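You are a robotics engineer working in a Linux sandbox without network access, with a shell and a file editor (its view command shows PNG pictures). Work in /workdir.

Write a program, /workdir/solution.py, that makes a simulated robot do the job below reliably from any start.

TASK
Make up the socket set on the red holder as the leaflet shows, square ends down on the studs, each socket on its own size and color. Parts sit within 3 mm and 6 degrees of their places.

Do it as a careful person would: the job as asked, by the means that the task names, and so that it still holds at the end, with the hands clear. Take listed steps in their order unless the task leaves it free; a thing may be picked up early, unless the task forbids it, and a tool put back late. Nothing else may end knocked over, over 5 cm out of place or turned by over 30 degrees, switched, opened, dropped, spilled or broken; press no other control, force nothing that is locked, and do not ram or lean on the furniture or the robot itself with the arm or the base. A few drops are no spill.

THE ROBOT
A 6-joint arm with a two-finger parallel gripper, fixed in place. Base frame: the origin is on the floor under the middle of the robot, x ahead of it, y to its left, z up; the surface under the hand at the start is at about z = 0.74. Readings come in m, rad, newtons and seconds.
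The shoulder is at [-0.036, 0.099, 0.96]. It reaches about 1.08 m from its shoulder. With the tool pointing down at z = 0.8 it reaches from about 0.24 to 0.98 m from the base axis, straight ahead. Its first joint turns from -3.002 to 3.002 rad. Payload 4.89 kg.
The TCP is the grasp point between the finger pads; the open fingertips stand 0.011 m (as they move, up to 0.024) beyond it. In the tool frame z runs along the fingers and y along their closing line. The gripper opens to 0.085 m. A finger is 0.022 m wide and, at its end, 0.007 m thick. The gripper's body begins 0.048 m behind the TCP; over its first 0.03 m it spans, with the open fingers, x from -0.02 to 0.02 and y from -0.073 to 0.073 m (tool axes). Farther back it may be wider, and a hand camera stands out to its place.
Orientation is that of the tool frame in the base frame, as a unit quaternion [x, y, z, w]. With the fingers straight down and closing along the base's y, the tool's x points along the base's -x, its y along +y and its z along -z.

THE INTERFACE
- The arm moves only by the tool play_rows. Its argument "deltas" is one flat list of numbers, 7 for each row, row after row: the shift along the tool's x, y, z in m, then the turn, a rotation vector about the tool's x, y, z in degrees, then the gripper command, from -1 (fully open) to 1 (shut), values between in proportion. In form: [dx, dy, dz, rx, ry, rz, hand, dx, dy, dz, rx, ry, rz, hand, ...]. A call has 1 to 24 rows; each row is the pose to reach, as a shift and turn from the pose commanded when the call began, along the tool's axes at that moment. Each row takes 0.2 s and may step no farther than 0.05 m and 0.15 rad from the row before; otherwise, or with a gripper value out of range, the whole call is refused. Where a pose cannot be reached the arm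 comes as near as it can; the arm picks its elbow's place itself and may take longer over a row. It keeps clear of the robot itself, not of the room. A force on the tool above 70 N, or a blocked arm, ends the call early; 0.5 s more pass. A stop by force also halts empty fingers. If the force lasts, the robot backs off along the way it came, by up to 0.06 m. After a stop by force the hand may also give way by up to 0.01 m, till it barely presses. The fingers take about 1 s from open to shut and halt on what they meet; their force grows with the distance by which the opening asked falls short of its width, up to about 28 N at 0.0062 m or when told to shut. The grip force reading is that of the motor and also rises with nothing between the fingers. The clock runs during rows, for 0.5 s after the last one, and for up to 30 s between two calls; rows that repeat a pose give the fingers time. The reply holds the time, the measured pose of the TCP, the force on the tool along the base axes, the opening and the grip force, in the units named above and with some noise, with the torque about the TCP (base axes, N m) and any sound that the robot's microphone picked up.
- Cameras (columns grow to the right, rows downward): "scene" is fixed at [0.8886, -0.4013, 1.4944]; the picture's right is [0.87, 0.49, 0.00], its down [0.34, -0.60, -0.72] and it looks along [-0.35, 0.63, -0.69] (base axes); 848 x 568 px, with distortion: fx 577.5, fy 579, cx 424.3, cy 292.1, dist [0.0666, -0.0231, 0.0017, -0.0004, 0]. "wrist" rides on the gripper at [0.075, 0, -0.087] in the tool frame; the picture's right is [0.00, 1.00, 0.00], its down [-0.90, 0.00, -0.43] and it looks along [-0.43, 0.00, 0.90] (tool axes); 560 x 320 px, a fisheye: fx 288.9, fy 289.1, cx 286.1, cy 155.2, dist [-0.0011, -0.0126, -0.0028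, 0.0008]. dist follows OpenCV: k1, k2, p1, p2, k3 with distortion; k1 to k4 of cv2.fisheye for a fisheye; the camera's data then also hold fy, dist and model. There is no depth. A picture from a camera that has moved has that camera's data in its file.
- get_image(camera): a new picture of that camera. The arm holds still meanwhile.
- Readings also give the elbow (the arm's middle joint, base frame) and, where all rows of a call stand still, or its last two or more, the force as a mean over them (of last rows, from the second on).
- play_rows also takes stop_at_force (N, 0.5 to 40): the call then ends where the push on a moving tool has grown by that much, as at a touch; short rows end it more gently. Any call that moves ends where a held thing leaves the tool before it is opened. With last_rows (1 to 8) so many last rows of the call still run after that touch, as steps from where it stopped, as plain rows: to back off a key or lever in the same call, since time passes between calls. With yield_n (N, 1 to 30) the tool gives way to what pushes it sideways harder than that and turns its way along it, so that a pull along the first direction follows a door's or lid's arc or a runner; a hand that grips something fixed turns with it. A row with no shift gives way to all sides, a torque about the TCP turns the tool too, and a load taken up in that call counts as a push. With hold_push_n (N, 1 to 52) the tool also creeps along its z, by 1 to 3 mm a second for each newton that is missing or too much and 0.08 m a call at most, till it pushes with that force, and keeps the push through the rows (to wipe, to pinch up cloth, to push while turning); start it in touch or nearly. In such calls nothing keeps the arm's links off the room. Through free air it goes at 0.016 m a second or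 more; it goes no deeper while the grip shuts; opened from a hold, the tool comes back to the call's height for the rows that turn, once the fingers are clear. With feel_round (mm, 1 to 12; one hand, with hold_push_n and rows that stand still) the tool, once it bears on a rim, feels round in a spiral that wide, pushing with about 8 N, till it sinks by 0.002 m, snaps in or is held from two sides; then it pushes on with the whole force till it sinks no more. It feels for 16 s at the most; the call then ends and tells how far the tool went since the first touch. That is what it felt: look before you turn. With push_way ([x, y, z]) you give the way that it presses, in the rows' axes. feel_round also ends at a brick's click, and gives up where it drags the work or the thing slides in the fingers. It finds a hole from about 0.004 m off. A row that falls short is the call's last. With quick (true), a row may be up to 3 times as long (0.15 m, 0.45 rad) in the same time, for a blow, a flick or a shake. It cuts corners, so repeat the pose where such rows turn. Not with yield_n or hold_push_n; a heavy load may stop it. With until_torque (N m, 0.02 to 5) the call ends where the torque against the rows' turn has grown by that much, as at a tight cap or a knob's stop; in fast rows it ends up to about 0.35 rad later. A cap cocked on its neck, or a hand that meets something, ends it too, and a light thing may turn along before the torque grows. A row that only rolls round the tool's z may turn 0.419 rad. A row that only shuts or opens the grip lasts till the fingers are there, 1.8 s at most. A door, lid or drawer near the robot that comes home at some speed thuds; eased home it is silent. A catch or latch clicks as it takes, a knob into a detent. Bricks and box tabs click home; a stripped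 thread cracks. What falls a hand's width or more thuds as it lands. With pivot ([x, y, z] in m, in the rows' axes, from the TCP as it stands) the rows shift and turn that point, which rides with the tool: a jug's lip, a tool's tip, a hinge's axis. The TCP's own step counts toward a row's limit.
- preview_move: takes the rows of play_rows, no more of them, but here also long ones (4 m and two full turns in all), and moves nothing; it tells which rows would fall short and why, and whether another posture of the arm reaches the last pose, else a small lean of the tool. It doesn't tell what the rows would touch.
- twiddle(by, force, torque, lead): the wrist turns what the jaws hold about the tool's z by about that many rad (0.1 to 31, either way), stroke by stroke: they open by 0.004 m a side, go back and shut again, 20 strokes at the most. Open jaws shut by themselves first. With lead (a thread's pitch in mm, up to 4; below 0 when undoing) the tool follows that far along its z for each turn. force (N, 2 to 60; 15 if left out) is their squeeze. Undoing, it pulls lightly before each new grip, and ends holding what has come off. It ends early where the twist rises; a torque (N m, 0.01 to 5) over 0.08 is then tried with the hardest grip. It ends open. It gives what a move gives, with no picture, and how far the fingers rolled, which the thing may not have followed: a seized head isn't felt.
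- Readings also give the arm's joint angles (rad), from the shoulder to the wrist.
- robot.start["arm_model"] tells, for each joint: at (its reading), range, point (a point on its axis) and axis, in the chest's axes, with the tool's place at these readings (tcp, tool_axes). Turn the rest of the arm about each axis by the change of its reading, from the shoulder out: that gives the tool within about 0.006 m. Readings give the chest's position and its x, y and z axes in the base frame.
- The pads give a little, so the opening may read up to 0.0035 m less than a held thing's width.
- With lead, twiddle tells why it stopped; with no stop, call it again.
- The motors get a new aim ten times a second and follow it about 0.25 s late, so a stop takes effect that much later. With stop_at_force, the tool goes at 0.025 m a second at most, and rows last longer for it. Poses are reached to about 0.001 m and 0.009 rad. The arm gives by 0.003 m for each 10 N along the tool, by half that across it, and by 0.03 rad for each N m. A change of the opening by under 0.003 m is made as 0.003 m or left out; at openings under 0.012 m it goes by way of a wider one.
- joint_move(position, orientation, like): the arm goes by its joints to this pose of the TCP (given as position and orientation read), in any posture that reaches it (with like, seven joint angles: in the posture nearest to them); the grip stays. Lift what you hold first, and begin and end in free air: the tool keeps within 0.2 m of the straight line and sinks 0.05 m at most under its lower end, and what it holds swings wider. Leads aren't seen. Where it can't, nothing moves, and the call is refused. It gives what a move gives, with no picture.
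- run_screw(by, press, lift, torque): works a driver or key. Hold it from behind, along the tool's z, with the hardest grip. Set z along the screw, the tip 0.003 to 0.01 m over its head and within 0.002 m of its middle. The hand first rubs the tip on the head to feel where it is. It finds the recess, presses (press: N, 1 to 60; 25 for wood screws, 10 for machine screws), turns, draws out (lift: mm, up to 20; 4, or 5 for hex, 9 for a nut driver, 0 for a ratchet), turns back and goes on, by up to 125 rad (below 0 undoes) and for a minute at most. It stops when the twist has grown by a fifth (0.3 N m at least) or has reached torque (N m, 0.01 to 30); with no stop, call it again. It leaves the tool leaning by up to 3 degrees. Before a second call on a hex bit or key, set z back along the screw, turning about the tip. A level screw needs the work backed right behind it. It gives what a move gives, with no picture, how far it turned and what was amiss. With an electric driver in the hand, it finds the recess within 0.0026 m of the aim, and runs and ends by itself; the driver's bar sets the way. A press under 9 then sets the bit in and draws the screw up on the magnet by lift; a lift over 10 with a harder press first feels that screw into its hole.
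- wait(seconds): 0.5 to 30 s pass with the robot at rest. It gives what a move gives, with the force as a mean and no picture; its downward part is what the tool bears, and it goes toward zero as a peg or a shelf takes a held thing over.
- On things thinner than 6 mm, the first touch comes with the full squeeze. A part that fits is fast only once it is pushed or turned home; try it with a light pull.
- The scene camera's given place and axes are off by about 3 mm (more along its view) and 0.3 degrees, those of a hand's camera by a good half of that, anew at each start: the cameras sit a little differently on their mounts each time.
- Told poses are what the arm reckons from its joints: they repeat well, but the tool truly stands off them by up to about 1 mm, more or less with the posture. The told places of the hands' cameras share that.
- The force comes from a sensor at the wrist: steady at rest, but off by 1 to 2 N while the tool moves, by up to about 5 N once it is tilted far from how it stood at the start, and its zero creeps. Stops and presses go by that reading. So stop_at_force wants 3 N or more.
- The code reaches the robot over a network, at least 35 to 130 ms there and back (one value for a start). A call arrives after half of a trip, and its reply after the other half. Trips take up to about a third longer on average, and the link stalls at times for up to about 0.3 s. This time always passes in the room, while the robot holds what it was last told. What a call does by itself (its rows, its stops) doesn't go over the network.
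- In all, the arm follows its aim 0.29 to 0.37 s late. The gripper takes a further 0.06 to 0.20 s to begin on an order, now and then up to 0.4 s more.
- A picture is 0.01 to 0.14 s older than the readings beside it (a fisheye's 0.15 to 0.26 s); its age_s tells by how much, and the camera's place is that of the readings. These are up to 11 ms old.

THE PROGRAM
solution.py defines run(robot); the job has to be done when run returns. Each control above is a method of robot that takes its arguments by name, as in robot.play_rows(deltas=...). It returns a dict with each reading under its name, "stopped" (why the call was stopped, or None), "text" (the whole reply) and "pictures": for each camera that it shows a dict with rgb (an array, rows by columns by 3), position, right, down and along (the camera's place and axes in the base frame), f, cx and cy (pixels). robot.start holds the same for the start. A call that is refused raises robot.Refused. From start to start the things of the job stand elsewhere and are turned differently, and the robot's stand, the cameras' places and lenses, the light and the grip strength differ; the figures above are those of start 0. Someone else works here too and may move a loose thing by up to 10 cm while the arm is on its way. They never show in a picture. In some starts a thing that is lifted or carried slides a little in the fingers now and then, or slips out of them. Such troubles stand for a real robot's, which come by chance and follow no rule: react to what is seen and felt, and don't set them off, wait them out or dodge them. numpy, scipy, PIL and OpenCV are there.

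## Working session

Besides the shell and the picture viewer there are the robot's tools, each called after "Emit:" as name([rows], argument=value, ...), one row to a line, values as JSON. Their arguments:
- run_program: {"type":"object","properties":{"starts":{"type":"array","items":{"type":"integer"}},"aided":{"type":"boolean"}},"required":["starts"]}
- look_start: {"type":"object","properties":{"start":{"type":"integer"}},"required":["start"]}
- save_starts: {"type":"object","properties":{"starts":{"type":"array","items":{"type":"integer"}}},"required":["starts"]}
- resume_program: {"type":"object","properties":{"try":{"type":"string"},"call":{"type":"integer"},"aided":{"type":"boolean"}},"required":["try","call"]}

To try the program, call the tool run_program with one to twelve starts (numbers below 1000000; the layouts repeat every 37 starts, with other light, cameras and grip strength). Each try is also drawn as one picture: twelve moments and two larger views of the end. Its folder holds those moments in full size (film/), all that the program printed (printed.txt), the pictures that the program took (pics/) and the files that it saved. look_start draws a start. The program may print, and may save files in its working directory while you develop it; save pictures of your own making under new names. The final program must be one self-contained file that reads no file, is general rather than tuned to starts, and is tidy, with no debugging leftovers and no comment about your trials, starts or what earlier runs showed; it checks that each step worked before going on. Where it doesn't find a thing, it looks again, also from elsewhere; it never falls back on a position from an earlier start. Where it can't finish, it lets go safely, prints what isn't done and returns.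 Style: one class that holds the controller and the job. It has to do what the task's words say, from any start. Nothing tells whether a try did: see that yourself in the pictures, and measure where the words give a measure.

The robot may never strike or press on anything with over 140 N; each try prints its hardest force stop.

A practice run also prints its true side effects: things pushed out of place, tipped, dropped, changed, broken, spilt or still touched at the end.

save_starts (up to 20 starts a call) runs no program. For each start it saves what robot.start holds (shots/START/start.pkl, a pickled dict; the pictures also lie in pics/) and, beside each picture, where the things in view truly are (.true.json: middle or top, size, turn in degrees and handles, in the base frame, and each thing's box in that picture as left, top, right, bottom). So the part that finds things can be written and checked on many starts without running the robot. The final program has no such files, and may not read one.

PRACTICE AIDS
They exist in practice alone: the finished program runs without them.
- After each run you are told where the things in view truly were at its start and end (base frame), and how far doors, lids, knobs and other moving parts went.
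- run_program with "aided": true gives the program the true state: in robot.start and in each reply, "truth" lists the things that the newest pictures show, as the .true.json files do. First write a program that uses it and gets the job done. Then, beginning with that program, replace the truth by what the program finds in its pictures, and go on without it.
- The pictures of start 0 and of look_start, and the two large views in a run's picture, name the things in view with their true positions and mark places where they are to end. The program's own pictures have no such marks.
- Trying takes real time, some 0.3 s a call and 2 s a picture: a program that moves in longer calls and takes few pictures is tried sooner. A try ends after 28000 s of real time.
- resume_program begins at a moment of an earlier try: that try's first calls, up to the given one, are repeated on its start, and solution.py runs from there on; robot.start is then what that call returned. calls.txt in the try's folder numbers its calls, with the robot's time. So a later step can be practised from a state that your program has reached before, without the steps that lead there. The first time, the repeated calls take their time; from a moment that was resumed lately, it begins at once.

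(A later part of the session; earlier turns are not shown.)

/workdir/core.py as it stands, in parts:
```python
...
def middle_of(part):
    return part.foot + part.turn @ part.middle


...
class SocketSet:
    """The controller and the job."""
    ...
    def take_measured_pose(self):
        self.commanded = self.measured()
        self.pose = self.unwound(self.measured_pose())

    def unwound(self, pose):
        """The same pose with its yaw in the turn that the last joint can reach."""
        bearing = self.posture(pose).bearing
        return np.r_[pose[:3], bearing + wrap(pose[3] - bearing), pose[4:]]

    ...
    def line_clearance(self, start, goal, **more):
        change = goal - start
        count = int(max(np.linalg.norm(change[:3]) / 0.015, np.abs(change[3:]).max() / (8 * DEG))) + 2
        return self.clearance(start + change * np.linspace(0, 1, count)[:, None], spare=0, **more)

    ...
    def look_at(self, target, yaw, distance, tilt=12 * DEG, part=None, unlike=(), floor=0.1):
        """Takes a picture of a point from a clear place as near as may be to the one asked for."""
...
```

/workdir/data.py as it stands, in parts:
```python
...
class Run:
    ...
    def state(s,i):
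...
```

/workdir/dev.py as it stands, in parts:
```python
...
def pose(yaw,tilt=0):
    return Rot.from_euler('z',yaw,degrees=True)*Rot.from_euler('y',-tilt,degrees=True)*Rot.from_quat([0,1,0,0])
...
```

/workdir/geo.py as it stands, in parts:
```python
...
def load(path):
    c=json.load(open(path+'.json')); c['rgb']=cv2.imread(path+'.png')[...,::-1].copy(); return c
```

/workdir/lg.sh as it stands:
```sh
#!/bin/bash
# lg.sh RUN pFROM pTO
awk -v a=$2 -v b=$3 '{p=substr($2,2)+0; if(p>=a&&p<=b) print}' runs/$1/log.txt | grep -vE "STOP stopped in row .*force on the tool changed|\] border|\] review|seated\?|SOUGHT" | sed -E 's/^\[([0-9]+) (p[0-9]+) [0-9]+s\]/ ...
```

Emit:
run_program(starts=[17,18,19,20,21,22,23,24,25,40], aided=true)

```text
start 17: the program ran to its end; ended at 1089 s after 418 calls; force stops 0; side effects: none; picture: runs/022_start17/film.png
truly, at the start (base frame, m): socket holder middle [0.683, 0.197, 0.759], turned -43.0 degrees; red banded socket middle [0.42, 0.339, 0.759], turned 32.0 degrees; red banded deep socket middle [0.952, -0.04, 0.779], turned -104.0 degrees; orange banded socket middle [0.982, -0.156, 0.759], turned 16.0 degrees; orange banded deep socket middle [0.9, -0.139, 0.779], turned 141.0 degrees; yellow banded socket middle [0.752, 0.344, 0.759], turned 2.0 degrees; yellow banded deep socket middle [1.029, 0.091, 0.779], turned 91.0 degrees; green banded socket middle [0.574, 0.426, 0.759], turned -14.0 degrees; green banded deep socket middle [0.462, 0.428, 0.779], turned -109.0 degrees; blue banded socket middle [1.015, -0.202, 0.759], turned -145.0 degrees; blue banded deep socket middle [0.437, 0.169, 0.779], turned -97.0 degrees; purple banded socket middle [0.817, -0.173, 0.759], turned 100.0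 degrees; purple banded deep socket middle [0.61, 0.501, 0.779], turned -24.0 degrees; white banded socket middle [0.799, 0.291, 0.759], turned -70.0 degrees; white banded deep socket middle [0.37, 0.251, 0.779], turned -143.0 degrees; square drive adapter middle [0.54, 0.035, 0.759], turned 176.0 degrees
truly, at the end (base frame, m): socket holder middle [0.683, 0.197, 0.759], turned -42.0 degrees; red banded socket middle [0.566, 0.293, 0.771], turned 50.0 degrees; red banded deep socket middle [0.614, 0.346, 0.791], turned -130.0 degrees; orange banded socket middle [0.593, 0.268, 0.771], turned -40.0 degrees; orange banded deep socket middle [0.642, 0.321, 0.791], turned 140.0 degrees; yellow banded socket middle [0.622, 0.241, 0.771], turned -40.0 degrees; yellow banded deep socket middle [0.671, 0.294, 0.791], turned -130.0 degrees; green banded socket middle [0.653, 0.214, 0.771], turned -40.0 degrees; green banded deep socket middle [0.701, 0.267, 0.791], turned -40.0 degrees; blue banded socket middle [0.684, 0.184, 0.771], turned -130.0 degrees; blue banded deep socket middle [0.733, 0.238, 0.791], turned -40.0 degrees; purple banded socket middle [0.719, 0.153, 0.771], turned 50.0 degrees; purple banded deep socket middle [0.767, 0.206, 0.791], turned -40.0 degrees; white banded socket middle [0.755, 0.119, 0.771], turned -40.0 degrees; white banded deep socket middle [0.804, 0.172, 0.791], turned -130.0 degrees; square drive adapter middle [0.794, 0.084, 0.771], turned 140.0 degrees
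The socket set is made up.
calls 418 pics 83 sim 1089 real 1420
[199 p41 545s] TROUBLE the purple short socket is no longer where it was

start 18: the program ran to its end; ended at 1072 s after 431 calls; force stops 0; side effects: none; picture: runs/022_start18/film.png
truly, at the start (base frame, m): socket holder middle [0.583, 0.244, 0.759], turned -45.0 degrees; red banded socket middle [0.293, 0.353, 0.759], turned 86.0 degrees; red banded deep socket middle [0.735, -0.074, 0.779], turned 149.0 degrees; orange banded socket middle [0.828, 0.186, 0.759], turned 147.0 degrees; orange banded deep socket middle [0.669, -0.04, 0.779], turned 63.0 degrees; yellow banded socket middle [0.342, 0.437, 0.759], turned -52.0 degrees; yellow banded deep socket middle [0.989, 0.083, 0.779], turned 67.0 degrees; green banded socket middle [0.477, 0.454, 0.759], turned 112.0 degrees; green banded deep socket middle [0.366, 0.611, 0.779], turned -132.0 degrees; blue banded socket middle [0.515, 0.009, 0.759], turned -115.0 degrees; blue banded deep socket middle [0.269, 0.252, 0.779], turned 141.0 degrees; purple banded socket middle [0.669, 0.364, 0.759], turned 54.0 degrees; purple banded deep socket middle [0.285, 0.482, 0.779], turned 18.0 degrees; white banded socket middle [0.721, 0.044, 0.759], turned -42.0 degrees; white banded deep socket middle [0.184, 0.402, 0.779], turned -43.0 degrees; square drive adapter middle [0.343, 0.159, 0.759], turned -177.0 degrees
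truly, at the end (base frame, m): socket holder middle [0.583, 0.244, 0.759], turned -45.0 degrees; red banded socket middle [0.47, 0.346, 0.771], turned 48.0 degrees; red banded deep socket middle [0.521, 0.397, 0.791], turned 138.0 degrees; orange banded socket middle [0.497, 0.319, 0.771], turned 48.0 degrees; orange banded deep socket middle [0.548, 0.37, 0.791], turned 48.0 degrees; yellow banded socket middle [0.525, 0.291, 0.771], turned -42.0 degrees; yellow banded deep socket middle [0.575, 0.342, 0.791], turned -132.0 degrees; green banded socket middle [0.554, 0.262, 0.771], turned 138.0 degrees; green banded deep socket middle [0.604, 0.313, 0.791], turned -132.0 degrees; blue banded socket middle [0.584, 0.232, 0.771], turned -42.0 degrees; blue banded deep socket middle [0.635, 0.283, 0.791], turned -132.0 degrees; purple banded socket middle [0.617, 0.199, 0.771], turned 48.0 degrees; purple banded deep socket middle [0.668, 0.25, 0.791], turned 47.0 degrees; white banded socket middle [0.652, 0.164, 0.771], turned -132.0 degrees; white banded deep socket middle [0.703, 0.215, 0.791], turned -42.0 degrees; square drive adapter middle [0.689, 0.127, 0.771], turned 138.0 degrees
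The socket set is made up.
calls 431 pics 83 sim 1072 real 1342
[106 p25 304s] TROUBLE there is no clear way for the arm
[110 p26 311s] TROUBLE there is no clear way for the arm
[114 p27 317s] TROUBLE there is no clear way for the arm
[118 p28 323s] TROUBLE there is no clear way for the arm
[347 p65 884s] TROUBLE there is no clear way for the arm
[351 p66 891s] TROUBLE there is no clear way for the arm
[355 p67 898s] TROUBLE there is no clear way for the arm
[359 p68 906s] TROUBLE there is no clear way for the arm

start 19: the program ran to its end; ended at 1091 s after 435 calls; force stops 0; side effects: none; picture: runs/022_start19/film.png
truly, at the start (base frame, m): socket holder middle [0.489, 0.559, 0.759], turned -42.0 degrees; red banded socket middle [0.274, 0.765, 0.759], turned 98.0 degrees; red banded deep socket middle [0.799, 0.283, 0.779], turned 118.0 degrees; orange banded socket middle [0.543, 0.288, 0.759], turned -135.0 degrees; orange banded deep socket middle [0.746, 0.399, 0.779], turned 103.0 degrees; yellow banded socket middle [0.211, 0.611, 0.759], turned -139.0 degrees; yellow banded deep socket middle [0.487, 0.316, 0.779], turned 168.0 degrees; green banded socket middle [0.235, 0.798, 0.759], turned -127.0 degrees; green banded deep socket middle [0.176, 0.858, 0.779], turned -173.0 degrees; blue banded socket middle [0.664, 0.352, 0.759], turned -118.0 degrees; blue banded deep socket middle [0.214, 0.739, 0.779], turned -2.0 degrees; purple banded socket middle [0.658, 0.594, 0.759], turned -119.0 degrees; purple banded deep socket middle [0.103, 0.617, 0.779], turned 72.0 degrees; white banded socket middle [0.585, 0.171, 0.759], turned 66.0 degrees; white banded deep socket middle [0.33, 0.857, 0.779], turned 152.0 degrees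; square drive adapter middle [0.244, 0.654, 0.759], turned -78.0 degrees
truly, at the end (base frame, m): socket holder middle [0.489, 0.559, 0.759], turned -42.0 degrees; red banded socket middle [0.371, 0.656, 0.771], turned 50.0 degrees; red banded deep socket middle [0.42, 0.709, 0.791], turned 140.0 degrees; orange banded socket middle [0.399, 0.63, 0.771], turned -130.0 degrees; orange banded deep socket middle [0.448, 0.684, 0.791], turned 50.0 degrees; yellow banded socket middle [0.428, 0.604, 0.771], turned 140.0 degrees; yellow banded deep socket middle [0.477, 0.657, 0.791], turned 140.0 degrees; green banded socket middle [0.458, 0.576, 0.771], turned -130.0 degrees; green banded deep socket middle [0.507, 0.63, 0.791], turned 140.0 degrees; blue banded socket middle [0.49, 0.547, 0.771], turned -40.0 degrees; blue banded deep socket middle [0.539, 0.6, 0.791], turned -40.0 degrees; purple banded socket middle [0.524, 0.516, 0.771], turned -130.0 degrees; purple banded deep socket middle [0.573, 0.569, 0.791], turned 50.0 degrees; white banded socket middle [0.561, 0.482, 0.771], turned -40.0 degrees; white banded deep socket middle [0.61, 0.535, 0.791], turned 140.0 degrees; square drive adapter middle [0.6, 0.447, 0.771], turned -130.0 degrees
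The socket set is made up.
calls 435 pics 83 sim 1091 real 1493
[128 p29 355s] TROUBLE the purple deep socket slipped out of the fingers

start 20: the program ran to its end; ended at 1235 s after 476 calls; force stops 0; side effects: none; picture: runs/022_start20/film.png
truly, at the start (base frame, m): socket holder middle [0.725, 0.244, 0.759], turned -45.0 degrees; red banded socket middle [0.382, 0.452, 0.759], turned 104.0 degrees; red banded deep socket middle [0.739, -0.036, 0.779], turned -5.0 degrees; orange banded socket middle [0.688, 0.014, 0.759], turned 136.0 degrees; orange banded deep socket middle [1.045, 0.164, 0.779], turned -109.0 degrees; yellow banded socket middle [0.748, 0.406, 0.759], turned -169.0 degrees; yellow banded deep socket middle [0.991, -0.1, 0.779], turned -136.0 degrees; green banded socket middle [0.618, 0.494, 0.759], turned -67.0 degrees; green banded deep socket middle [0.455, 0.512, 0.779], turned -116.0 degrees; blue banded socket middle [0.896, 0.112, 0.759], turned 137.0 degrees; blue banded deep socket middle [0.486, 0.453, 0.779], turned -110.0 degrees; purple banded socket middle [0.93, 0.039, 0.759], turned 3.0 degrees; purple banded deep socket middle [0.545, 0.523, 0.779], turned -158.0 degrees; white banded socket middle [0.82, -0.008, 0.759], turned 130.0 degrees; white banded deep socket middle [0.605, 0.603, 0.779], turned 39.0 degrees; square drive adapter middle [0.511, 0.35, 0.759], turned -124.0 degrees
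truly, at the end (base frame, m): socket holder middle [0.725, 0.244, 0.759], turned -45.0 degrees; red banded socket middle [0.611, 0.346, 0.771], turned 48.0 degrees; red banded deep socket middle [0.662, 0.397, 0.791], turned -42.0 degrees; orange banded socket middle [0.638, 0.319, 0.771], turned 138.0 degrees; orange banded deep socket middle [0.689, 0.37, 0.791], turned 46.0 degrees; yellow banded socket middle [0.666, 0.291, 0.771], turned -132.0 degrees; yellow banded deep socket middle [0.717, 0.342, 0.791], turned -43.0 degrees; green banded socket middle [0.695, 0.262, 0.771], turned -42.0 degrees; green banded deep socket middle [0.746, 0.313, 0.791], turned -135.0 degrees; blue banded socket middle [0.725, 0.232, 0.771], turned 138.0 degrees; blue banded deep socket middle [0.776, 0.283, 0.791], turned -135.0 degrees; purple banded socket middle [0.758, 0.199, 0.771], turned 48.0 degrees; purple banded deep socket middle [0.809, 0.25, 0.791], turned -132.0 degrees; white banded socket middle [0.794, 0.164, 0.771], turned 48.0 degrees; white banded deep socket middle [0.844, 0.215, 0.791], turned 48.0 degrees; square drive adapter middle [0.831, 0.127, 0.771], turned -132.0 degrees
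The socket set is made up.
calls 476 pics 93 sim 1235 real 1565
[128 p29 357s] TROUBLE the purple deep socket slipped out of the fingers
[374 p70 979s] TROUBLE the adapter slipped out of the fingers

start 21: the program ran to its end; ended at 1263 s after 492 calls; force stops 0; side effects: none; picture: runs/022_start21/film.png
truly, at the start (base frame, m): socket holder middle [0.407, 0.528, 0.759], turned -49.0 degrees; red banded socket middle [0.231, 0.867, 0.759], turned -117.0 degrees; red banded deep socket middle [0.551, 0.314, 0.779], turned -88.0 degrees; orange banded socket middle [0.54, 0.18, 0.759], turned 56.0 degrees; orange banded deep socket middle [0.696, 0.315, 0.779], turned 31.0 degrees; yellow banded socket middle [0.087, 0.674, 0.759], turned 72.0 degrees; yellow banded deep socket middle [0.393, 0.32, 0.779], turned 2.0 degrees; green banded socket middle [0.134, 0.545, 0.759], turned -121.0 degrees; green banded deep socket middle [0.068, 0.724, 0.779], turned -66.0 degrees; blue banded socket middle [0.595, 0.152, 0.759], turned -157.0 degrees; blue banded deep socket middle [0.16, 0.629, 0.779], turned -18.0 degrees; purple banded socket middle [0.626, 0.395, 0.759], turned -113.0 degrees; purple banded deep socket middle [0.093, 0.603, 0.779], turned 170.0 degrees; white banded socket middle [0.586, 0.262, 0.759], turned 166.0 degrees; white banded deep socket middle [0.134, 0.707, 0.779], turned 111.0 degrees; square drive adapter middle [0.213, 0.823, 0.759], turned -144.0 degrees
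truly, at the end (base frame, m): socket holder middle [0.407, 0.528, 0.759], turned -49.0 degrees; red banded socket middle [0.301, 0.637, 0.771], turned -46.0 degrees; red banded deep socket middle [0.355, 0.684, 0.791], turned -46.0 degrees; orange banded socket middle [0.326, 0.608, 0.771], turned 134.0 degrees; orange banded deep socket middle [0.38, 0.656, 0.791], turned 44.0 degrees; yellow banded socket middle [0.352, 0.579, 0.771], turned 134.0 degrees; yellow banded deep socket middle [0.405, 0.627, 0.791], turned 44.0 degrees; green banded socket middle [0.379, 0.548, 0.771], turned -46.0 degrees; green banded deep socket middle [0.433, 0.596, 0.791], turned -46.0 degrees; blue banded socket middle [0.407, 0.516, 0.771], turned 134.0 degrees; blue banded deep socket middle [0.461, 0.563, 0.791], turned -46.0 degrees; purple banded socket middle [0.438, 0.481, 0.771], turned -136.0 degrees; purple banded deep socket middle [0.492, 0.529, 0.791], turned -136.0 degrees; white banded socket middle [0.471, 0.444, 0.771], turned 134.0 degrees; white banded deep socket middle [0.525, 0.491, 0.791], turned 44.0 degrees; square drive adapter middle [0.506, 0.404, 0.771], turned -136.0 degrees
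The socket set is made up.
calls 492 pics 95 sim 1263 real 1581
[199 p41 533s] TROUBLE the purple short socket slipped out of the fingers
[278 p57 739s] TROUBLE the green short socket slipped out of the fingers

start 22: the program ran to its end; ended at 1644 s after 608 calls; force stops 0; side effects: none; picture: runs/022_start22/film.png
truly, at the start (base frame, m): socket holder middle [0.683, 0.326, 0.759], turned -49.0 degrees; red banded socket middle [0.527, 0.704, 0.759], turned 58.0 degrees; red banded deep socket middle [1.048, 0.127, 0.779], turned -117.0 degrees; orange banded socket middle [0.647, 0.103, 0.759], turned 137.0 degrees; orange banded deep socket middle [0.791, -0.044, 0.779], turned 118.0 degrees; yellow banded socket middle [0.309, 0.47, 0.759], turned 116.0 degrees; yellow banded deep socket middle [1.002, 0.35, 0.779], turned 0.0 degrees; green banded socket middle [0.624, 0.648, 0.759], turned 4.0 degrees; green banded deep socket middle [0.665, 0.584, 0.779], turned -103.0 degrees; blue banded socket middle [0.794, 0.111, 0.759], turned -121.0 degrees; blue banded deep socket middle [0.419, 0.449, 0.779], turned -110.0 degrees; purple banded socket middle [1.006, 0.251, 0.759], turned 14.0 degrees; purple banded deep socket middle [0.357, 0.382, 0.779], turned -51.0 degrees; white banded socket middle [0.852, 0.142, 0.759], turned -148.0 degrees; white banded deep socket middle [0.504, 0.522, 0.779], turned 68.0 degrees; square drive adapter middle [0.458, 0.617, 0.759], turned -132.0 degrees
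truly, at the end (base frame, m): socket holder middle [0.683, 0.326, 0.759], turned -49.0 degrees; red banded socket middle [0.577, 0.436, 0.771], turned 44.0 degrees; red banded deep socket middle [0.632, 0.483, 0.791], turned -48.0 degrees; orange banded socket middle [0.602, 0.407, 0.771], turned 133.0 degrees; orange banded deep socket middle [0.656, 0.454, 0.791], turned 134.0 degrees; yellow banded socket middle [0.628, 0.377, 0.771], turned 44.0 degrees; yellow banded deep socket middle [0.682, 0.424, 0.791], turned 44.0 degrees; green banded socket middle [0.655, 0.346, 0.771], turned -47.0 degrees; green banded deep socket middle [0.709, 0.393, 0.791], turned -46.0 degrees; blue banded socket middle [0.683, 0.314, 0.771], turned -136.0 degrees; blue banded deep socket middle [0.737, 0.361, 0.791], turned -46.0 degrees; purple banded socket middle [0.713, 0.279, 0.771], turned -47.0 degrees; purple banded deep socket middle [0.768, 0.326, 0.791], turned -46.0 degrees; white banded socket middle [0.746, 0.241, 0.771], turned 132.0 degrees; white banded deep socket middle [0.8, 0.288, 0.791], turned 44.0 degrees; square drive adapter middle [0.78, 0.201, 0.771], turned -136.0 degrees
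The socket set is made up.
calls 608 pics 147 sim 1644 real 2239
[163 p34 436s] TROUBLE the white deep socket slipped out of the fingers
[186 p42 499s] TROUBLE the white deep socket slipped out of the fingers
[367 p74 953s] TROUBLE the red short socket slipped out of the fingers
[470 p96 1195s] TROUBLE the ratchet slipped out of the fingers

start 23: the program ran to its end; ended at 1121 s after 440 calls; force stops 0; side effects: none; picture: runs/022_start23/film.png
truly, at the start (base frame, m): socket holder middle [0.745, 0.281, 0.759], turned -43.0 degrees; red banded socket middle [0.497, 0.308, 0.759], turned -53.0 degrees; red banded deep socket middle [0.952, -0.079, 0.779], turned -179.0 degrees; orange banded socket middle [0.776, -0.041, 0.759], turned 91.0 degrees; orange banded deep socket middle [0.954, 0.147, 0.779], turned -83.0 degrees; yellow banded socket middle [0.777, 0.453, 0.759], turned 28.0 degrees; yellow banded deep socket middle [0.598, 0.111, 0.779], turned -110.0 degrees; green banded socket middle [0.489, 0.391, 0.759], turned 121.0 degrees; green banded deep socket middle [0.432, 0.349, 0.779], turned 146.0 degrees; blue banded socket middle [0.847, -0.018, 0.759], turned -58.0 degrees; blue banded deep socket middle [0.587, 0.601, 0.779], turned 20.0 degrees; purple banded socket middle [1.061, 0.119, 0.759], turned -11.0 degrees; purple banded deep socket middle [0.454, 0.587, 0.779], turned -35.0 degrees; white banded socket middle [0.754, 0.045, 0.759], turned -166.0 degrees; white banded deep socket middle [0.609, 0.681, 0.779], turned -82.0 degrees; square drive adapter middle [0.605, 0.511, 0.759], turned 38.0 degrees
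truly, at the end (base frame, m): socket holder middle [0.745, 0.281, 0.759], turned -43.0 degrees; red banded socket middle [0.628, 0.379, 0.771], turned -40.0 degrees; red banded deep socket middle [0.677, 0.432, 0.791], turned 140.0 degrees; orange banded socket middle [0.656, 0.353, 0.771], turned 140.0 degrees; orange banded deep socket middle [0.705, 0.406, 0.791], turned -40.0 degrees; yellow banded socket middle [0.685, 0.326, 0.771], turned -40.0 degrees; yellow banded deep socket middle [0.734, 0.379, 0.791], turned -130.0 degrees; green banded socket middle [0.715, 0.298, 0.771], turned 140.0 degrees; green banded deep socket middle [0.764, 0.351, 0.791], turned 140.0 degrees; blue banded socket middle [0.747, 0.269, 0.771], turned 50.0 degrees; blue banded deep socket middle [0.796, 0.322, 0.791], turned -40.0 degrees; purple banded socket middle [0.78, 0.238, 0.771], turned -40.0 degrees; purple banded deep socket middle [0.829, 0.29, 0.791], turned -41.0 degrees; white banded socket middle [0.817, 0.204, 0.771], turned 140.0 degrees; white banded deep socket middle [0.866, 0.256, 0.791], turned -40.0 degrees; square drive adapter middle [0.856, 0.168, 0.771], turned -40.0 degrees
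The socket set is made up.
calls 440 pics 77 sim 1121 real 1467

start 24: the program ran to its end; ended at 1118 s after 464 calls; force stops 0; side effects: none; picture: runs/022_start24/film.png
truly, at the start (base frame, m): socket holder middle [0.764, 0.271, 0.759], turned -42.0 degrees; red banded socket middle [0.77, 0.632, 0.759], turned -85.0 degrees; red banded deep socket middle [0.955, 0.128, 0.779], turned -180.0 degrees; orange banded socket middle [0.922, -0.109, 0.759], turned 0.0 degrees; orange banded deep socket middle [0.831, 0.0, 0.779], turned -15.0 degrees; yellow banded socket middle [0.381, 0.552, 0.759], turned -37.0 degrees; yellow banded deep socket middle [0.911, 0.049, 0.779], turned -114.0 degrees; green banded socket middle [0.653, 0.514, 0.759], turned 175.0 degrees; green banded deep socket middle [0.467, 0.41, 0.779], turned 87.0 degrees; blue banded socket middle [1.073, 0.03, 0.759], turned 63.0 degrees; blue banded deep socket middle [0.398, 0.375, 0.779], turned 78.0 degrees; purple banded socket middle [0.868, -0.069, 0.759], turned 130.0 degrees; purple banded deep socket middle [0.535, 0.44, 0.779], turned -63.0 degrees; white banded socket middle [0.917, 0.331, 0.759], turned -69.0 degrees; white banded deep socket middle [0.581, 0.562, 0.779], turned 79.0 degrees; square drive adapter middle [0.462, 0.338, 0.759], turned 146.0 degrees
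truly, at the end (base frame, m): socket holder middle [0.764, 0.271, 0.759], turned -42.0 degrees; red banded socket middle [0.646, 0.367, 0.771], turned -130.0 degrees; red banded deep socket middle [0.694, 0.42, 0.791], turned -129.0 degrees; orange banded socket middle [0.674, 0.341, 0.771], turned -39.0 degrees; orange banded deep socket middle [0.722, 0.395, 0.791], turned -39.0 degrees; yellow banded socket middle [0.703, 0.315, 0.771], turned -129.0 degrees; yellow banded deep socket middle [0.751, 0.369, 0.791], turned -129.0 degrees; green banded socket middle [0.734, 0.288, 0.771], turned 141.0 degrees; green banded deep socket middle [0.782, 0.341, 0.791], turned 141.0 degrees; blue banded socket middle [0.766, 0.259, 0.771], turned 51.0 degrees; blue banded deep socket middle [0.814, 0.313, 0.791], turned 51.0 degrees; purple banded socket middle [0.8, 0.228, 0.771], turned 51.0 degrees; purple banded deep socket middle [0.848, 0.282, 0.791], turned -129.0 degrees; white banded socket middle [0.838, 0.195, 0.771], turned -39.0 degrees; white banded deep socket middle [0.886, 0.248, 0.791], turned 51.0 degrees; square drive adapter middle [0.877, 0.16, 0.771], turned 141.0 degrees
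The socket set is made up.
calls 464 pics 77 sim 1118 real 1559

start 25: the program ran to its end; ended at 1088 s after 449 calls; force stops 0; side effects: none; picture: runs/022_start25/film.png
truly, at the start (base frame, m): socket holder middle [0.76, 0.279, 0.759], turned -45.0 degrees; red banded socket middle [0.559, 0.425, 0.759], turned 112.0 degrees; red banded deep socket middle [0.811, 0.009, 0.779], turned 29.0 degrees; orange banded socket middle [0.967, 0.151, 0.759], turned -119.0 degrees; orange banded deep socket middle [0.951, -0.134, 0.779], turned 155.0 degrees; yellow banded socket middle [0.4, 0.404, 0.759], turned 135.0 degrees; yellow banded deep socket middle [0.955, -0.035, 0.779], turned 98.0 degrees; green banded socket middle [0.529, 0.379, 0.759], turned 4.0 degrees; green banded deep socket middle [0.662, 0.528, 0.779], turned -94.0 degrees; blue banded socket middle [0.814, 0.431, 0.759], turned -99.0 degrees; blue banded deep socket middle [0.489, 0.427, 0.779], turned -92.0 degrees; purple banded socket middle [0.979, 0.084, 0.759], turned -104.0 degrees; purple banded deep socket middle [0.72, 0.641, 0.779], turned 9.0 degrees; white banded socket middle [0.667, 0.067, 0.759], turned 106.0 degrees; white banded deep socket middle [0.583, 0.569, 0.779], turned 146.0 degrees; square drive adapter middle [0.445, 0.344, 0.759], turned 114.0 degrees
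truly, at the end (base frame, m): socket holder middle [0.76, 0.279, 0.759], turned -45.0 degrees; red banded socket middle [0.647, 0.381, 0.771], turned 138.0 degrees; red banded deep socket middle [0.698, 0.432, 0.791], turned 48.0 degrees; orange banded socket middle [0.674, 0.355, 0.771], turned -132.0 degrees; orange banded deep socket middle [0.725, 0.406, 0.791], turned -132.0 degrees; yellow banded socket middle [0.702, 0.327, 0.771], turned 138.0 degrees; yellow banded deep socket middle [0.752, 0.378, 0.791], turned 43.0 degrees; green banded socket middle [0.731, 0.298, 0.771], turned -42.0 degrees; green banded deep socket middle [0.781, 0.349, 0.791], turned -132.0 degrees; blue banded socket middle [0.761, 0.267, 0.771], turned -132.0 degrees; blue banded deep socket middle [0.812, 0.318, 0.791], turned -132.0 degrees; purple banded socket middle [0.794, 0.235, 0.771], turned -42.0 degrees; purple banded deep socket middle [0.845, 0.286, 0.791], turned 48.0 degrees; white banded socket middle [0.829, 0.199, 0.771], turned 48.0 degrees; white banded deep socket middle [0.88, 0.25, 0.791], turned 138.0 degrees; square drive adapter middle [0.866, 0.162, 0.771], turned 48.0 degrees
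The socket set is made up.
calls 449 pics 85 sim 1088 real 1440
[199 p41 505s] TROUBLE the fingers shut to 0.0 mm on the purple short socket
[205 p43 515s] TROUBLE the purple short socket is no longer where it was

start 40: the program ran to its end; ended at 1000 s after 396 calls; force stops 0; side effects: none; picture: runs/022_start40/film.png
truly, at the start (base frame, m): socket holder middle [0.741, 0.259, 0.759], turned -43.0 degrees; red banded socket middle [0.514, 0.261, 0.759], turned -138.0 degrees; red banded deep socket middle [0.83, -0.037, 0.779], turned -100.0 degrees; orange banded socket middle [0.837, -0.156, 0.759], turned 119.0 degrees; orange banded deep socket middle [1.02, -0.056, 0.779], turned 54.0 degrees; yellow banded socket middle [0.608, 0.441, 0.759], turned 134.0 degrees; yellow banded deep socket middle [0.887, 0.021, 0.779], turned 141.0 degrees; green banded socket middle [0.583, 0.603, 0.759], turned -166.0 degrees; green banded deep socket middle [0.45, 0.502, 0.779], turned 176.0 degrees; blue banded socket middle [0.756, -0.085, 0.759], turned 20.0 degrees; blue banded deep socket middle [0.308, 0.377, 0.779], turned 64.0 degrees; purple banded socket middle [0.996, 0.161, 0.759], turned -93.0 degrees; purple banded deep socket middle [0.638, 0.542, 0.779], turned 166.0 degrees; white banded socket middle [0.937, 0.086, 0.759], turned 50.0 degrees; white banded deep socket middle [0.525, 0.411, 0.779], turned -50.0 degrees; square drive adapter middle [0.39, 0.512, 0.759], turned 148.0 degrees
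truly, at the end (base frame, m): socket holder middle [0.741, 0.259, 0.759], turned -43.0 degrees; red banded socket middle [0.625, 0.358, 0.771], turned -131.0 degrees; red banded deep socket middle [0.675, 0.41, 0.791], turned -131.0 degrees; orange banded socket middle [0.653, 0.332, 0.771], turned 139.0 degrees; orange banded deep socket middle [0.702, 0.384, 0.791], turned -131.0 degrees; yellow banded socket middle [0.681, 0.305, 0.771], turned 139.0 degrees; yellow banded deep socket middle [0.731, 0.357, 0.791], turned -131.0 degrees; green banded socket middle [0.711, 0.277, 0.771], turned -131.0 degrees; green banded deep socket middle [0.76, 0.329, 0.791], turned 139.0 degrees; blue banded socket middle [0.742, 0.247, 0.771], turned 49.0 degrees; blue banded deep socket middle [0.792, 0.299, 0.791], turned 49.0 degrees; purple banded socket middle [0.776, 0.215, 0.771], turned -131.0 degrees; purple banded deep socket middle [0.825, 0.267, 0.791], turned 139.0 degrees; white banded socket middle [0.812, 0.181, 0.771], turned 49.0 degrees; white banded deep socket middle [0.861, 0.233, 0.791], turned -41.0 degrees; square drive adapter middle [0.85, 0.145, 0.771], turned 139.0 degrees
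The socket set is made up.
calls 396 pics 75 sim 1000 real 1276
```

```bash
cd /workdir; python t_log.py 022; ./lg.sh 022_start18 24 30 150 | head -30; cat > t_end.py <<'EOF'
"last film frames of runs, side by side"
import sys,glob,cv2,numpy as np
ims=[]
for d in sorted(sum([glob.glob(f'/workdir/runs/{a}*') for a in sys.argv[1:]],[])):
    f=sorted(glob.glob(d+'/film/*.png'))[-1]; im=cv2.imread(f)
    r=(im[...,2].astype(int)-im[...,:2].max(-1)>45).astype(np.uint8); r=cv2.morphologyEx(r,cv2.MORPH_CLOSE,np.ones((9,9)))
    n,l,st,c=cv2.connectedComponentsWithStats(r); k=1+st[1:,4].argmax(); x,y=c[k].astype(int)
    im=cv2.copyMakeBorder(im,150,150,150,150,cv2.BORDER_CONSTANT)[y+150-105:y+150+95,x+150-125:x+150+125]
    im=cv2.resize(im,None,fx=1.6,fy=1.6,interpolation=cv2.INTER_CUBIC); cv2.putText(im,d.split('/')[-1],(4,14),0,0.5,(0,255,255),1); ims.append(im)
while len(ims)%4: ims.append(ims[0]*0)
cv2.imwrite('/workdir/v/a.png',np.vstack([np.hstack(ims[i:i+4]) for i in range(0,len(ims),4)]))
EOF
python t_end.py 022
```

```text
022_start17
   purple short:  |p39 !gone S(p41) c0.80 ->z19,az1.0[T0] |p47 OK
022_start18
   blue deep:  |p24 !there is no clear way for the arm |p25 !there is no clear way for the arm |p26 !there is no clear way for the arm |p27 !there is no clear way for the arm |p34 OK
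   adapter:  |p64 !there is no clear way for the arm |p65 !there is no clear way for the arm |p66 !there is no clear way for the arm |p67 !there is no clear way for the arm |p71 OK
022_start19
   purple deep:  |p27 !slip S(p29) c0.86 ->z39,az1.0[T0] |p35 OK
022_start20
   purple deep:  |p27 !slip S(p29) c0.85 ->z39,az1.0[T0] |p35 OK
   adapter:  |p68 !slip S(p70) c0.85 ->z12,az0.0[T90] |p76 put |p78 OK
022_start21
   purple short:  |p39 !slip S(p41) c0.79 ->z17,az-0.0[T90] |p47 put |p49 OK
   green short:  |p55 !slip S(p57) c0.81 ->z13,az-0.0[T90] |p63 put |p65 OK
022_start22
   white deep:  |p32 !slip S(p34) c0.82 ->z39,az1.0[T0] |p40 !slip S(p42) c0.82 ->z39,az1.0[T0] |p48 OK
   red short:  |p72 !slip S(p74) c0.80 ->z19,az1.0[T0] |p80 OK
   ratchet:  |p93 !slip S(p96) c0.72 c0.72 c0.72 ->z30,az0.5 |p136 put |p139 OK
022_start23
022_start24
022_start25
   purple short:  |p39 !shut0.0 |p41 !gone S(p43) c0.78 ->z19,az1.0[T0] |p49 OK
022_start40
96 p24 held true-mine [0.6 -1. 0.1] tilt 0
98 p24 press 6.9 [0. 0. 6.] 0 0.01 [0.7 -0.7 -1.]
99 p24 press 6.7 [0. 0. 6.9] 8 -0.22 [0.4 -0.3 -1.9]
100 p24 press 7.5 [0. 0. 6.9] -8 0.2 [0.8 -1. -0.1]
100 p24 caught? deep 4.2
101 p24 press 1.8 [0. 0. -0.1] 0 -0.27 [-0.1 -0.8 3.5]
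102 p24 press 0.2 [0. 0. -5.2] 0 -0.15 [-1.3 -0.8 11.3]
104 p24 -- blue deep socket
106 p25 TROUBLE there is no clear way for the arm
108 p25 -- blue deep socket
110 p26 TROUBLE there is no clear way for the arm
112 p26 -- blue deep socket
114 p27 TROUBLE there is no clear way for the arm
116 p27 -- blue deep socket
118 p28 TROUBLE there is no clear way for the arm
120 p28 -- purple deep socket
124 p30 inspect 0.8825 [-0.729 -0.575 0.]
124 p30 true-mine [1. -0. -0.] tilt 0 yaw 2
124 p30 pick [0.284 0.482 0.803] [71. -0. 0.] w 0.0332 room 0.02789 gap 0.005
127 p30 grip purple deep socket 0.0328
```

View /workdir/v/a.png

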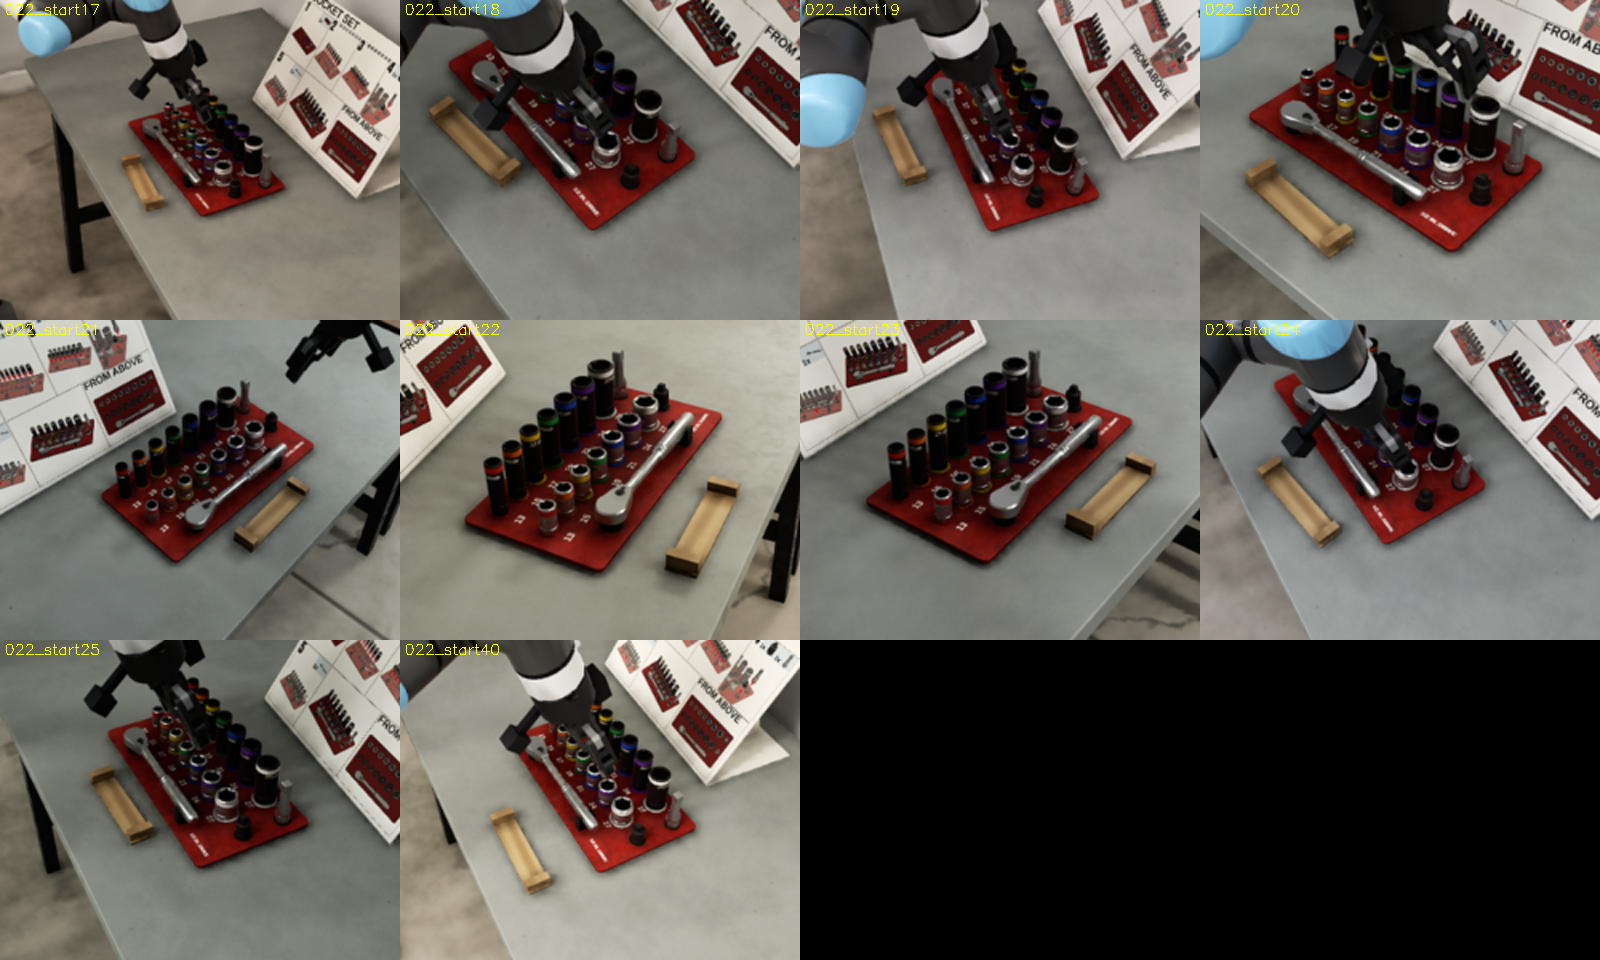

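```bash
cd /workdir && cat > t_way.py <<'EOF'
from data import *
for i,k in ((24,4),(64,14)):
    r=Run('022_start18'); j=r.state(i); j.table=r.meta[i]['table']; j.take_measured_pose(); j.note=lambda *w:0
    st=pickle.load(open('/workdir/shots/18/start.pkl','rb')) if os.path.exists('shots/18') else None
    if st: j.shoulder=SocketSet(Record(start=st)).shoulder
    p=j.parts[k]; print(j.shoulder,j.pose,middle_of(p))
    goals=[]
    def tr(g): goals.append(j.unwound(g))
    j.travel=tr; j.look=lambda:0
    j.look_at(middle_of(p),j.pose[3],0.18,part=p,unlike=[j.pose[3]]); g=goals[0]; print(g)
    print(j.line_clearance(j.pose,g))
EOF
python t_way.py; ls shots | tr '\n' ' '; awk 'NR>1{d=$2-p; if($4=="play_rows" && d>9) print NR,p,$2} {p=$2}' runs/020_start0/calls.txt | head -20
```

```text
[0.06 0.   0.96] [ 0.284  0.243  0.856  2.612  0.206 -0.002] [0.268 0.254 0.779]
[ 0.28   0.268  0.852 -2.275  0.209  0.   ]
[ 0.04   0.04   0.038  0.036  0.034 -1.    -1.    -1.    -1.    -1.    -1.    -1.    -1.    -1.    -1.    -1.    -1.    -1.    -1.    -1.    -1.    -1.     0.03   0.029  0.028  0.027  0.027  0.027
  0.027  0.028  0.028  0.03   0.031  0.032  0.034  0.036  0.038]
[0.06 0.   0.96] [ 0.358  0.135  0.852  2.18   0.209 -0.002] [0.342 0.159 0.759]
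[ 0.366  0.176  0.848 -2.532  0.209  0.   ]
[ 0.04  0.04  0.04  0.04 -1.   -1.   -1.   -1.   -1.   -1.   -1.   -1.   -1.   -1.   -1.   -1.   -1.   -1.   -1.   -1.   -1.    0.04  0.04  0.04  0.04  0.04  0.04  0.04  0.04  0.04  0.04  0.04  0.04
  0.04  0.04]
0 1 10 11 12 13 14 15 16 17 18 19 2 20 21 22 23 24 25 3 4 5 6 7 8 9 10 23.2 36.2
28 76.7 105.6
```

```bash
cd /workdir && python - <<'EOF'
import glob,json,os,numpy as np
for run in ('020_start0','021_start0'):
    C=[l.split() for l in open(f'runs/{run}/calls.txt')]; idx=[int(c[0]) for c in C if c[3]=='get_image']
    F=[f for f in sorted(glob.glob(f'runs/{run}/pics/*.json')) if 'true' not in f and not os.path.basename(f).startswith('000')]
    print(run,len(idx),len(F),' '.join(f"{i}:{np.round(np.array(json.load(open(f))['position'])*100).astype(int).tolist()}".replace(' ','') for i,f in list(zip(idx,F))[12:]))
EOF
```

```text
020_start0 75 75 29:[86,-3,93] 32:[87,11,93] 38:[57,46,94] 48:[83,9,93] 50:[68,8,93] 56:[50,43,94] 66:[36,17,93] 68:[50,18,93] 74:[53,40,94] 84:[38,62,93] 86:[37,48,93] 93:[55,36,94] 103:[17,36,93] 105:[31,39,93] 112:[60,34,95] 122:[29,44,93] 124:[25,31,93] 131:[61,30,94] 144:[51,48,93] 146:[53,34,93] 153:[76,17,94] 164:[37,20,97] 166:[45,11,97] 168:[54,2,97] 170:[80,-6,92] 172:[95,-8,92] 178:[62,10,91] 193:[80,9,92] 195:[95,5,92] 202:[65,13,91] 220:[91,2,92] 223:[90,17,92] 230:[55,30,91] 248:[25,59,92] 250:[28,43,92] 257:[60,21,91] 275:[51,45,92] 277:[37,37,92] 283:[58,24,91] 304:[78,-13,92] 306:[69,-1,92] 313:[45,38,91] 328:[36,52,92] 330:[26,39,92] 336:[42,40,92] 355:[33,25,97] 357:[41,17,97] 359:[54,2,97] 361:[44,42,92] 363:[59,40,92] 370:[68,6,91] 387:[76,-20,93] 390:[84,-9,93] 396:[69,23,94] 406:[54,2,97] 408:[37,8,94] 410:[52,12,93] 412:[43,0,97] 418:[57,16,92] 428:[33,25,97] 430:[33,25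,97] 432:[41,17,97] 434:[54,2,97]
021_start0 75 75 27:[86,-3,93] 30:[88,11,93] 36:[57,46,94] 46:[83,9,93] 48:[68,8,93] 54:[50,43,94] 65:[37,17,93] 67:[50,18,93] 73:[53,40,94] 83:[38,62,93] 85:[37,48,93] 92:[55,37,94] 102:[17,36,93] 104:[31,39,93] 111:[61,34,95] 121:[29,44,93] 123:[25,31,93] 130:[61,30,94] 140:[51,49,93] 142:[52,35,93] 149:[76,16,94] 159:[37,20,97] 161:[45,11,97] 163:[54,2,97] 165:[80,-6,92] 167:[95,-8,92] 173:[62,10,91] 191:[91,4,92] 193:[78,13,92] 200:[55,23,91] 218:[69,8,92] 220:[80,-3,92] 227:[63,17,91] 242:[37,41,92] 244:[48,52,92] 251:[62,22,91] 269:[52,47,92] 272:[44,60,92] 278:[48,35,91] 296:[55,-8,92] 298:[60,-23,92] 305:[55,27,92] 320:[41,28,92] 322:[27,35,92] 328:[43,41,91] 344:[33,25,97] 346:[41,17,97] 348:[54,2,97] 350:[43,42,92] 352:[59,40,92] 359:[68,6,91] 377:[76,-20,93] 379:[63,-14,92] 385:[69,23,93] 395:[54,2,97] 397:[37,8,93] 399:[31,22,93] 401:[43,0,97] 407:[57,16,91] 417:[33,25,97] 419:[33,25,97] 421:[41,17,97] 423:[54,2,97]
```

```bash
cd /workdir && for r in 020_start0 021_start0; do awk '{printf "%s:%s%.1f ", $1, substr($4,1,1), $2-p; p=$2}' runs/$r/calls.txt | tr ' ' '\n' | sed -n '1,32p;128,146p;425,440p' | tr '\n' ' '; echo; done
```

```text
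1:p8.8 2:g0.0 3:p4.2 4:g0.1 5:p3.4 6:g0.1 7:p5.6 8:p0.9 9:g0.1 10:p13.0 11:p4.5 12:g0.1 13:p5.6 14:p3.5 15:g0.1 16:p4.2 17:g0.1 18:p4.2 19:g0.1 20:p5.2 21:g0.0 22:p4.2 23:g0.1 24:p4.2 25:g0.0 26:p4.2 27:g0.2 28:p28.9 29:g0.1 30:p5.6 31:p4.4 32:g0.1 128:p2.5 129:p7.3 130:p2.5 131:g0.1 132:p3.0 133:p2.8 134:p2.1 135:p2.9 136:p2.8 137:p2.1 138:p2.9 139:p2.2 140:p1.7 141:p2.2 142:p1.9 143:p2.6 144:g0.1 145:p3.8 146:g0.1 425:p1.9 426:p1.5 427:p5.1 428:g0.0 429:p2.0 430:g0.0 431:p2.3 432:g0.2 433:p2.5 434:g0.0 435:p1.7 436:p1.8 
1:p10.0 2:g0.1 3:p4.2 4:g0.0 5:p3.4 6:g0.1 7:p5.6 8:p1.0 9:g0.2 10:p13.3 11:g0.1 12:p3.6 13:g0.0 14:p4.3 15:g0.0 16:p4.2 17:g0.1 18:p5.2 19:g0.1 20:p4.2 21:g0.1 22:p4.2 23:g0.0 24:p4.3 25:g0.1 26:p32.4 27:g0.0 28:p5.7 29:p4.4 30:g0.0 31:p3.1 32:p4.3 128:p7.4 129:p2.5 130:g0.1 131:p3.0 132:p2.8 133:p2.1 134:p3.1 135:p2.1 136:p1.7 137:p2.2 138:p2.2 139:p2.6 140:g0.1 141:p3.8 142:g0.1 143:p2.7 144:p4.4 145:p1.5 146:p2.5 425:p2.9 
```

```bash
cd /workdir && awk '{d=$2-p; p=$2; if($4=="play_rows" && d<1.35) printf "%s:%.1f ", $1,d}' runs/020_start0/calls.txt; echo; awk '{printf "%s:%s%.1f ", $1, substr($4,1,1), $2-p; p=$2}' runs/020_start0/calls.txt | tr ' ' '\n' | sed -n '153,232p' | tr '\n' ' '; grep -h "GLIDE" runs/0*/log.txt | cut -c1-400 | head -3; grep -h "fell short" runs/0*/log.txt | wc -l; grep -l "fell short" runs/0*/log.txt
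```

```text
8:0.9 161:1.2 
153:g0.1 154:p3.1 155:p2.7 156:p2.4 157:p3.1 158:p2.5 159:p2.2 160:p1.9 161:p1.2 162:p2.3 163:p4.8 164:g0.1 165:p2.2 166:g0.1 167:p2.3 168:g0.0 169:p3.5 170:g0.0 171:p3.9 172:g0.0 173:p3.3 174:p3.5 175:p1.6 176:p2.5 177:p5.5 178:g0.1 179:p3.0 180:p2.8 181:p2.1 182:p2.9 183:p2.8 184:p2.3 185:p3.9 186:p2.2 187:p2.9 188:p2.1 189:p1.8 190:p2.1 191:p1.9 192:p4.3 193:g0.1 194:p3.8 195:g0.1 196:p4.4 197:p3.6 198:p1.6 199:p2.5 200:p5.9 201:p2.5 202:g0.1 203:p3.1 204:p2.7 205:p2.1 206:p3.0 207:p2.5 208:p2.1 209:p4.0 210:p1.9 211:p2.3 212:p5.5 213:p2.4 214:p3.1 215:p2.3 216:p1.7 217:p2.2 218:p2.9 219:p3.5 220:g0.1 221:p5.6 222:p4.3 223:g0.1 224:p3.5 225:p3.5 226:p1.6 227:p2.5 228:p6.1 229:p1.7 230:g0.0 231:p3.1 232:p2.8 639
runs/014_start3/log.txt
runs/016_start7/log.txt
```

```bash
cd /workdir && cat > solution.py <<'EOF'
def run(robot):
    print(robot.start['text'][:1200])
EOF
```

```text
(no output)
```

Emit:
resume_program(try="020_start0", call=160)

```text
start 0: the program ran to its end; ended at 438 s after 0 calls; force stops 0; side effects: none; picture: runs/023_start0/film.png
truly, at the start (base frame, m): socket holder middle [0.588, 0.249, 0.759], turned -46.0 degrees; red banded socket middle [0.386, 0.398, 0.759], turned 59.0 degrees; red banded deep socket middle [0.787, 0.053, 0.779], turned 122.0 degrees; orange banded socket middle [0.663, -0.124, 0.759], turned -12.0 degrees; orange banded deep socket middle [0.762, 0.002, 0.779], turned 21.0 degrees; yellow banded socket middle [0.4, 0.493, 0.759], turned 73.0 degrees; yellow banded deep socket middle [0.442, 0.091, 0.779], turned -120.0 degrees; green banded socket middle [0.358, 0.534, 0.759], turned 96.0 degrees; green banded deep socket middle [0.46, 0.544, 0.779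], turned 130.0 degrees; blue banded socket middle [0.817, 0.092, 0.759], turned 146.0 degrees; blue banded deep socket middle [0.255, 0.292, 0.779], turned 102.0 degrees; purple banded socket middle [0.902, 0.159, 0.759], turned 135.0 degrees; purple banded deep socket middle [0.353, 0.355, 0.779], turned -51.0 degrees; white banded socket middle [0.887, 0.024, 0.759], turned -68.0 degrees; white banded deep socket middle [0.605, 0.43, 0.779], turned 139.0 degrees; square drive adapter middle [0.525, 0.504, 0.759], turned 154.0 degrees
truly, at the end (base frame, m): socket holder middle [0.588, 0.249, 0.759], turned -46.0 degrees; red banded deep socket middle [0.528, 0.402, 0.791], turned 137.0 degrees; orange banded socket middle [0.663, -0.124, 0.759], turned -12.0 degrees; orange banded deep socket middle [0.554, 0.375, 0.791], turned 47.0 degrees; yellow banded deep socket middle [0.582, 0.347, 0.791], turned -43.0 degrees; green banded deep socket middle [0.61, 0.318, 0.791], turned 137.0 degrees; blue banded socket middle [0.817, 0.092, 0.759], turned 146.0 degrees; blue banded deep socket middle [0.64, 0.287, 0.791], turned 46.0 degrees; purple banded socket middle [0.902, 0.159, 0.759], turned 135.0 degrees; purple banded deep socket middle [0.673, 0.254, 0.791], turned -43.0 degrees; white banded socket middle [0.887, 0.024, 0.759], turned -68.0 degrees; white banded deep socket middle [0.708, 0.218, 0.791], turned -134.0 degrees; square drive adapter middle [0.525, 0.504, 0.759], turned 154.0 degrees; short extension middle [0.736, -0.093, 0.778], turned 63.0 degrees; half inch ratchet middle [0.463, 0.157, 0.762], turned -41.0 degrees; leaflet middle [0.784, 0.445, 0.873], turned -45.0 degrees
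time_s: 438.2
position: [0.7063, 0.218, 0.8491]
orientation: [0.939, -0.345, 0.002, 0.0]
contact_force: [0.0, 0.5, -0.5]
mean force: [0.1, 0.53, -0.17]
wrist_torque: [-0.07, -0.02, -0.03]
gripper_width: 0.0424
grip_force: 0.0
joint angles: [0.129, 0.607, 0.0, 1.553, 2.166, 1.573, -2.311]
elbow: [0.3, 0.0379, 1.309]
joints allow a turn about the tool's z of: [5.236, -0.698]
chest position: [0.0002, -0.0, 0.96]
chest axes: [[1.0, 0.0, 0.0], [0.0, 1.0, 0.0], [0.0, 0.0, 1.0]]
```

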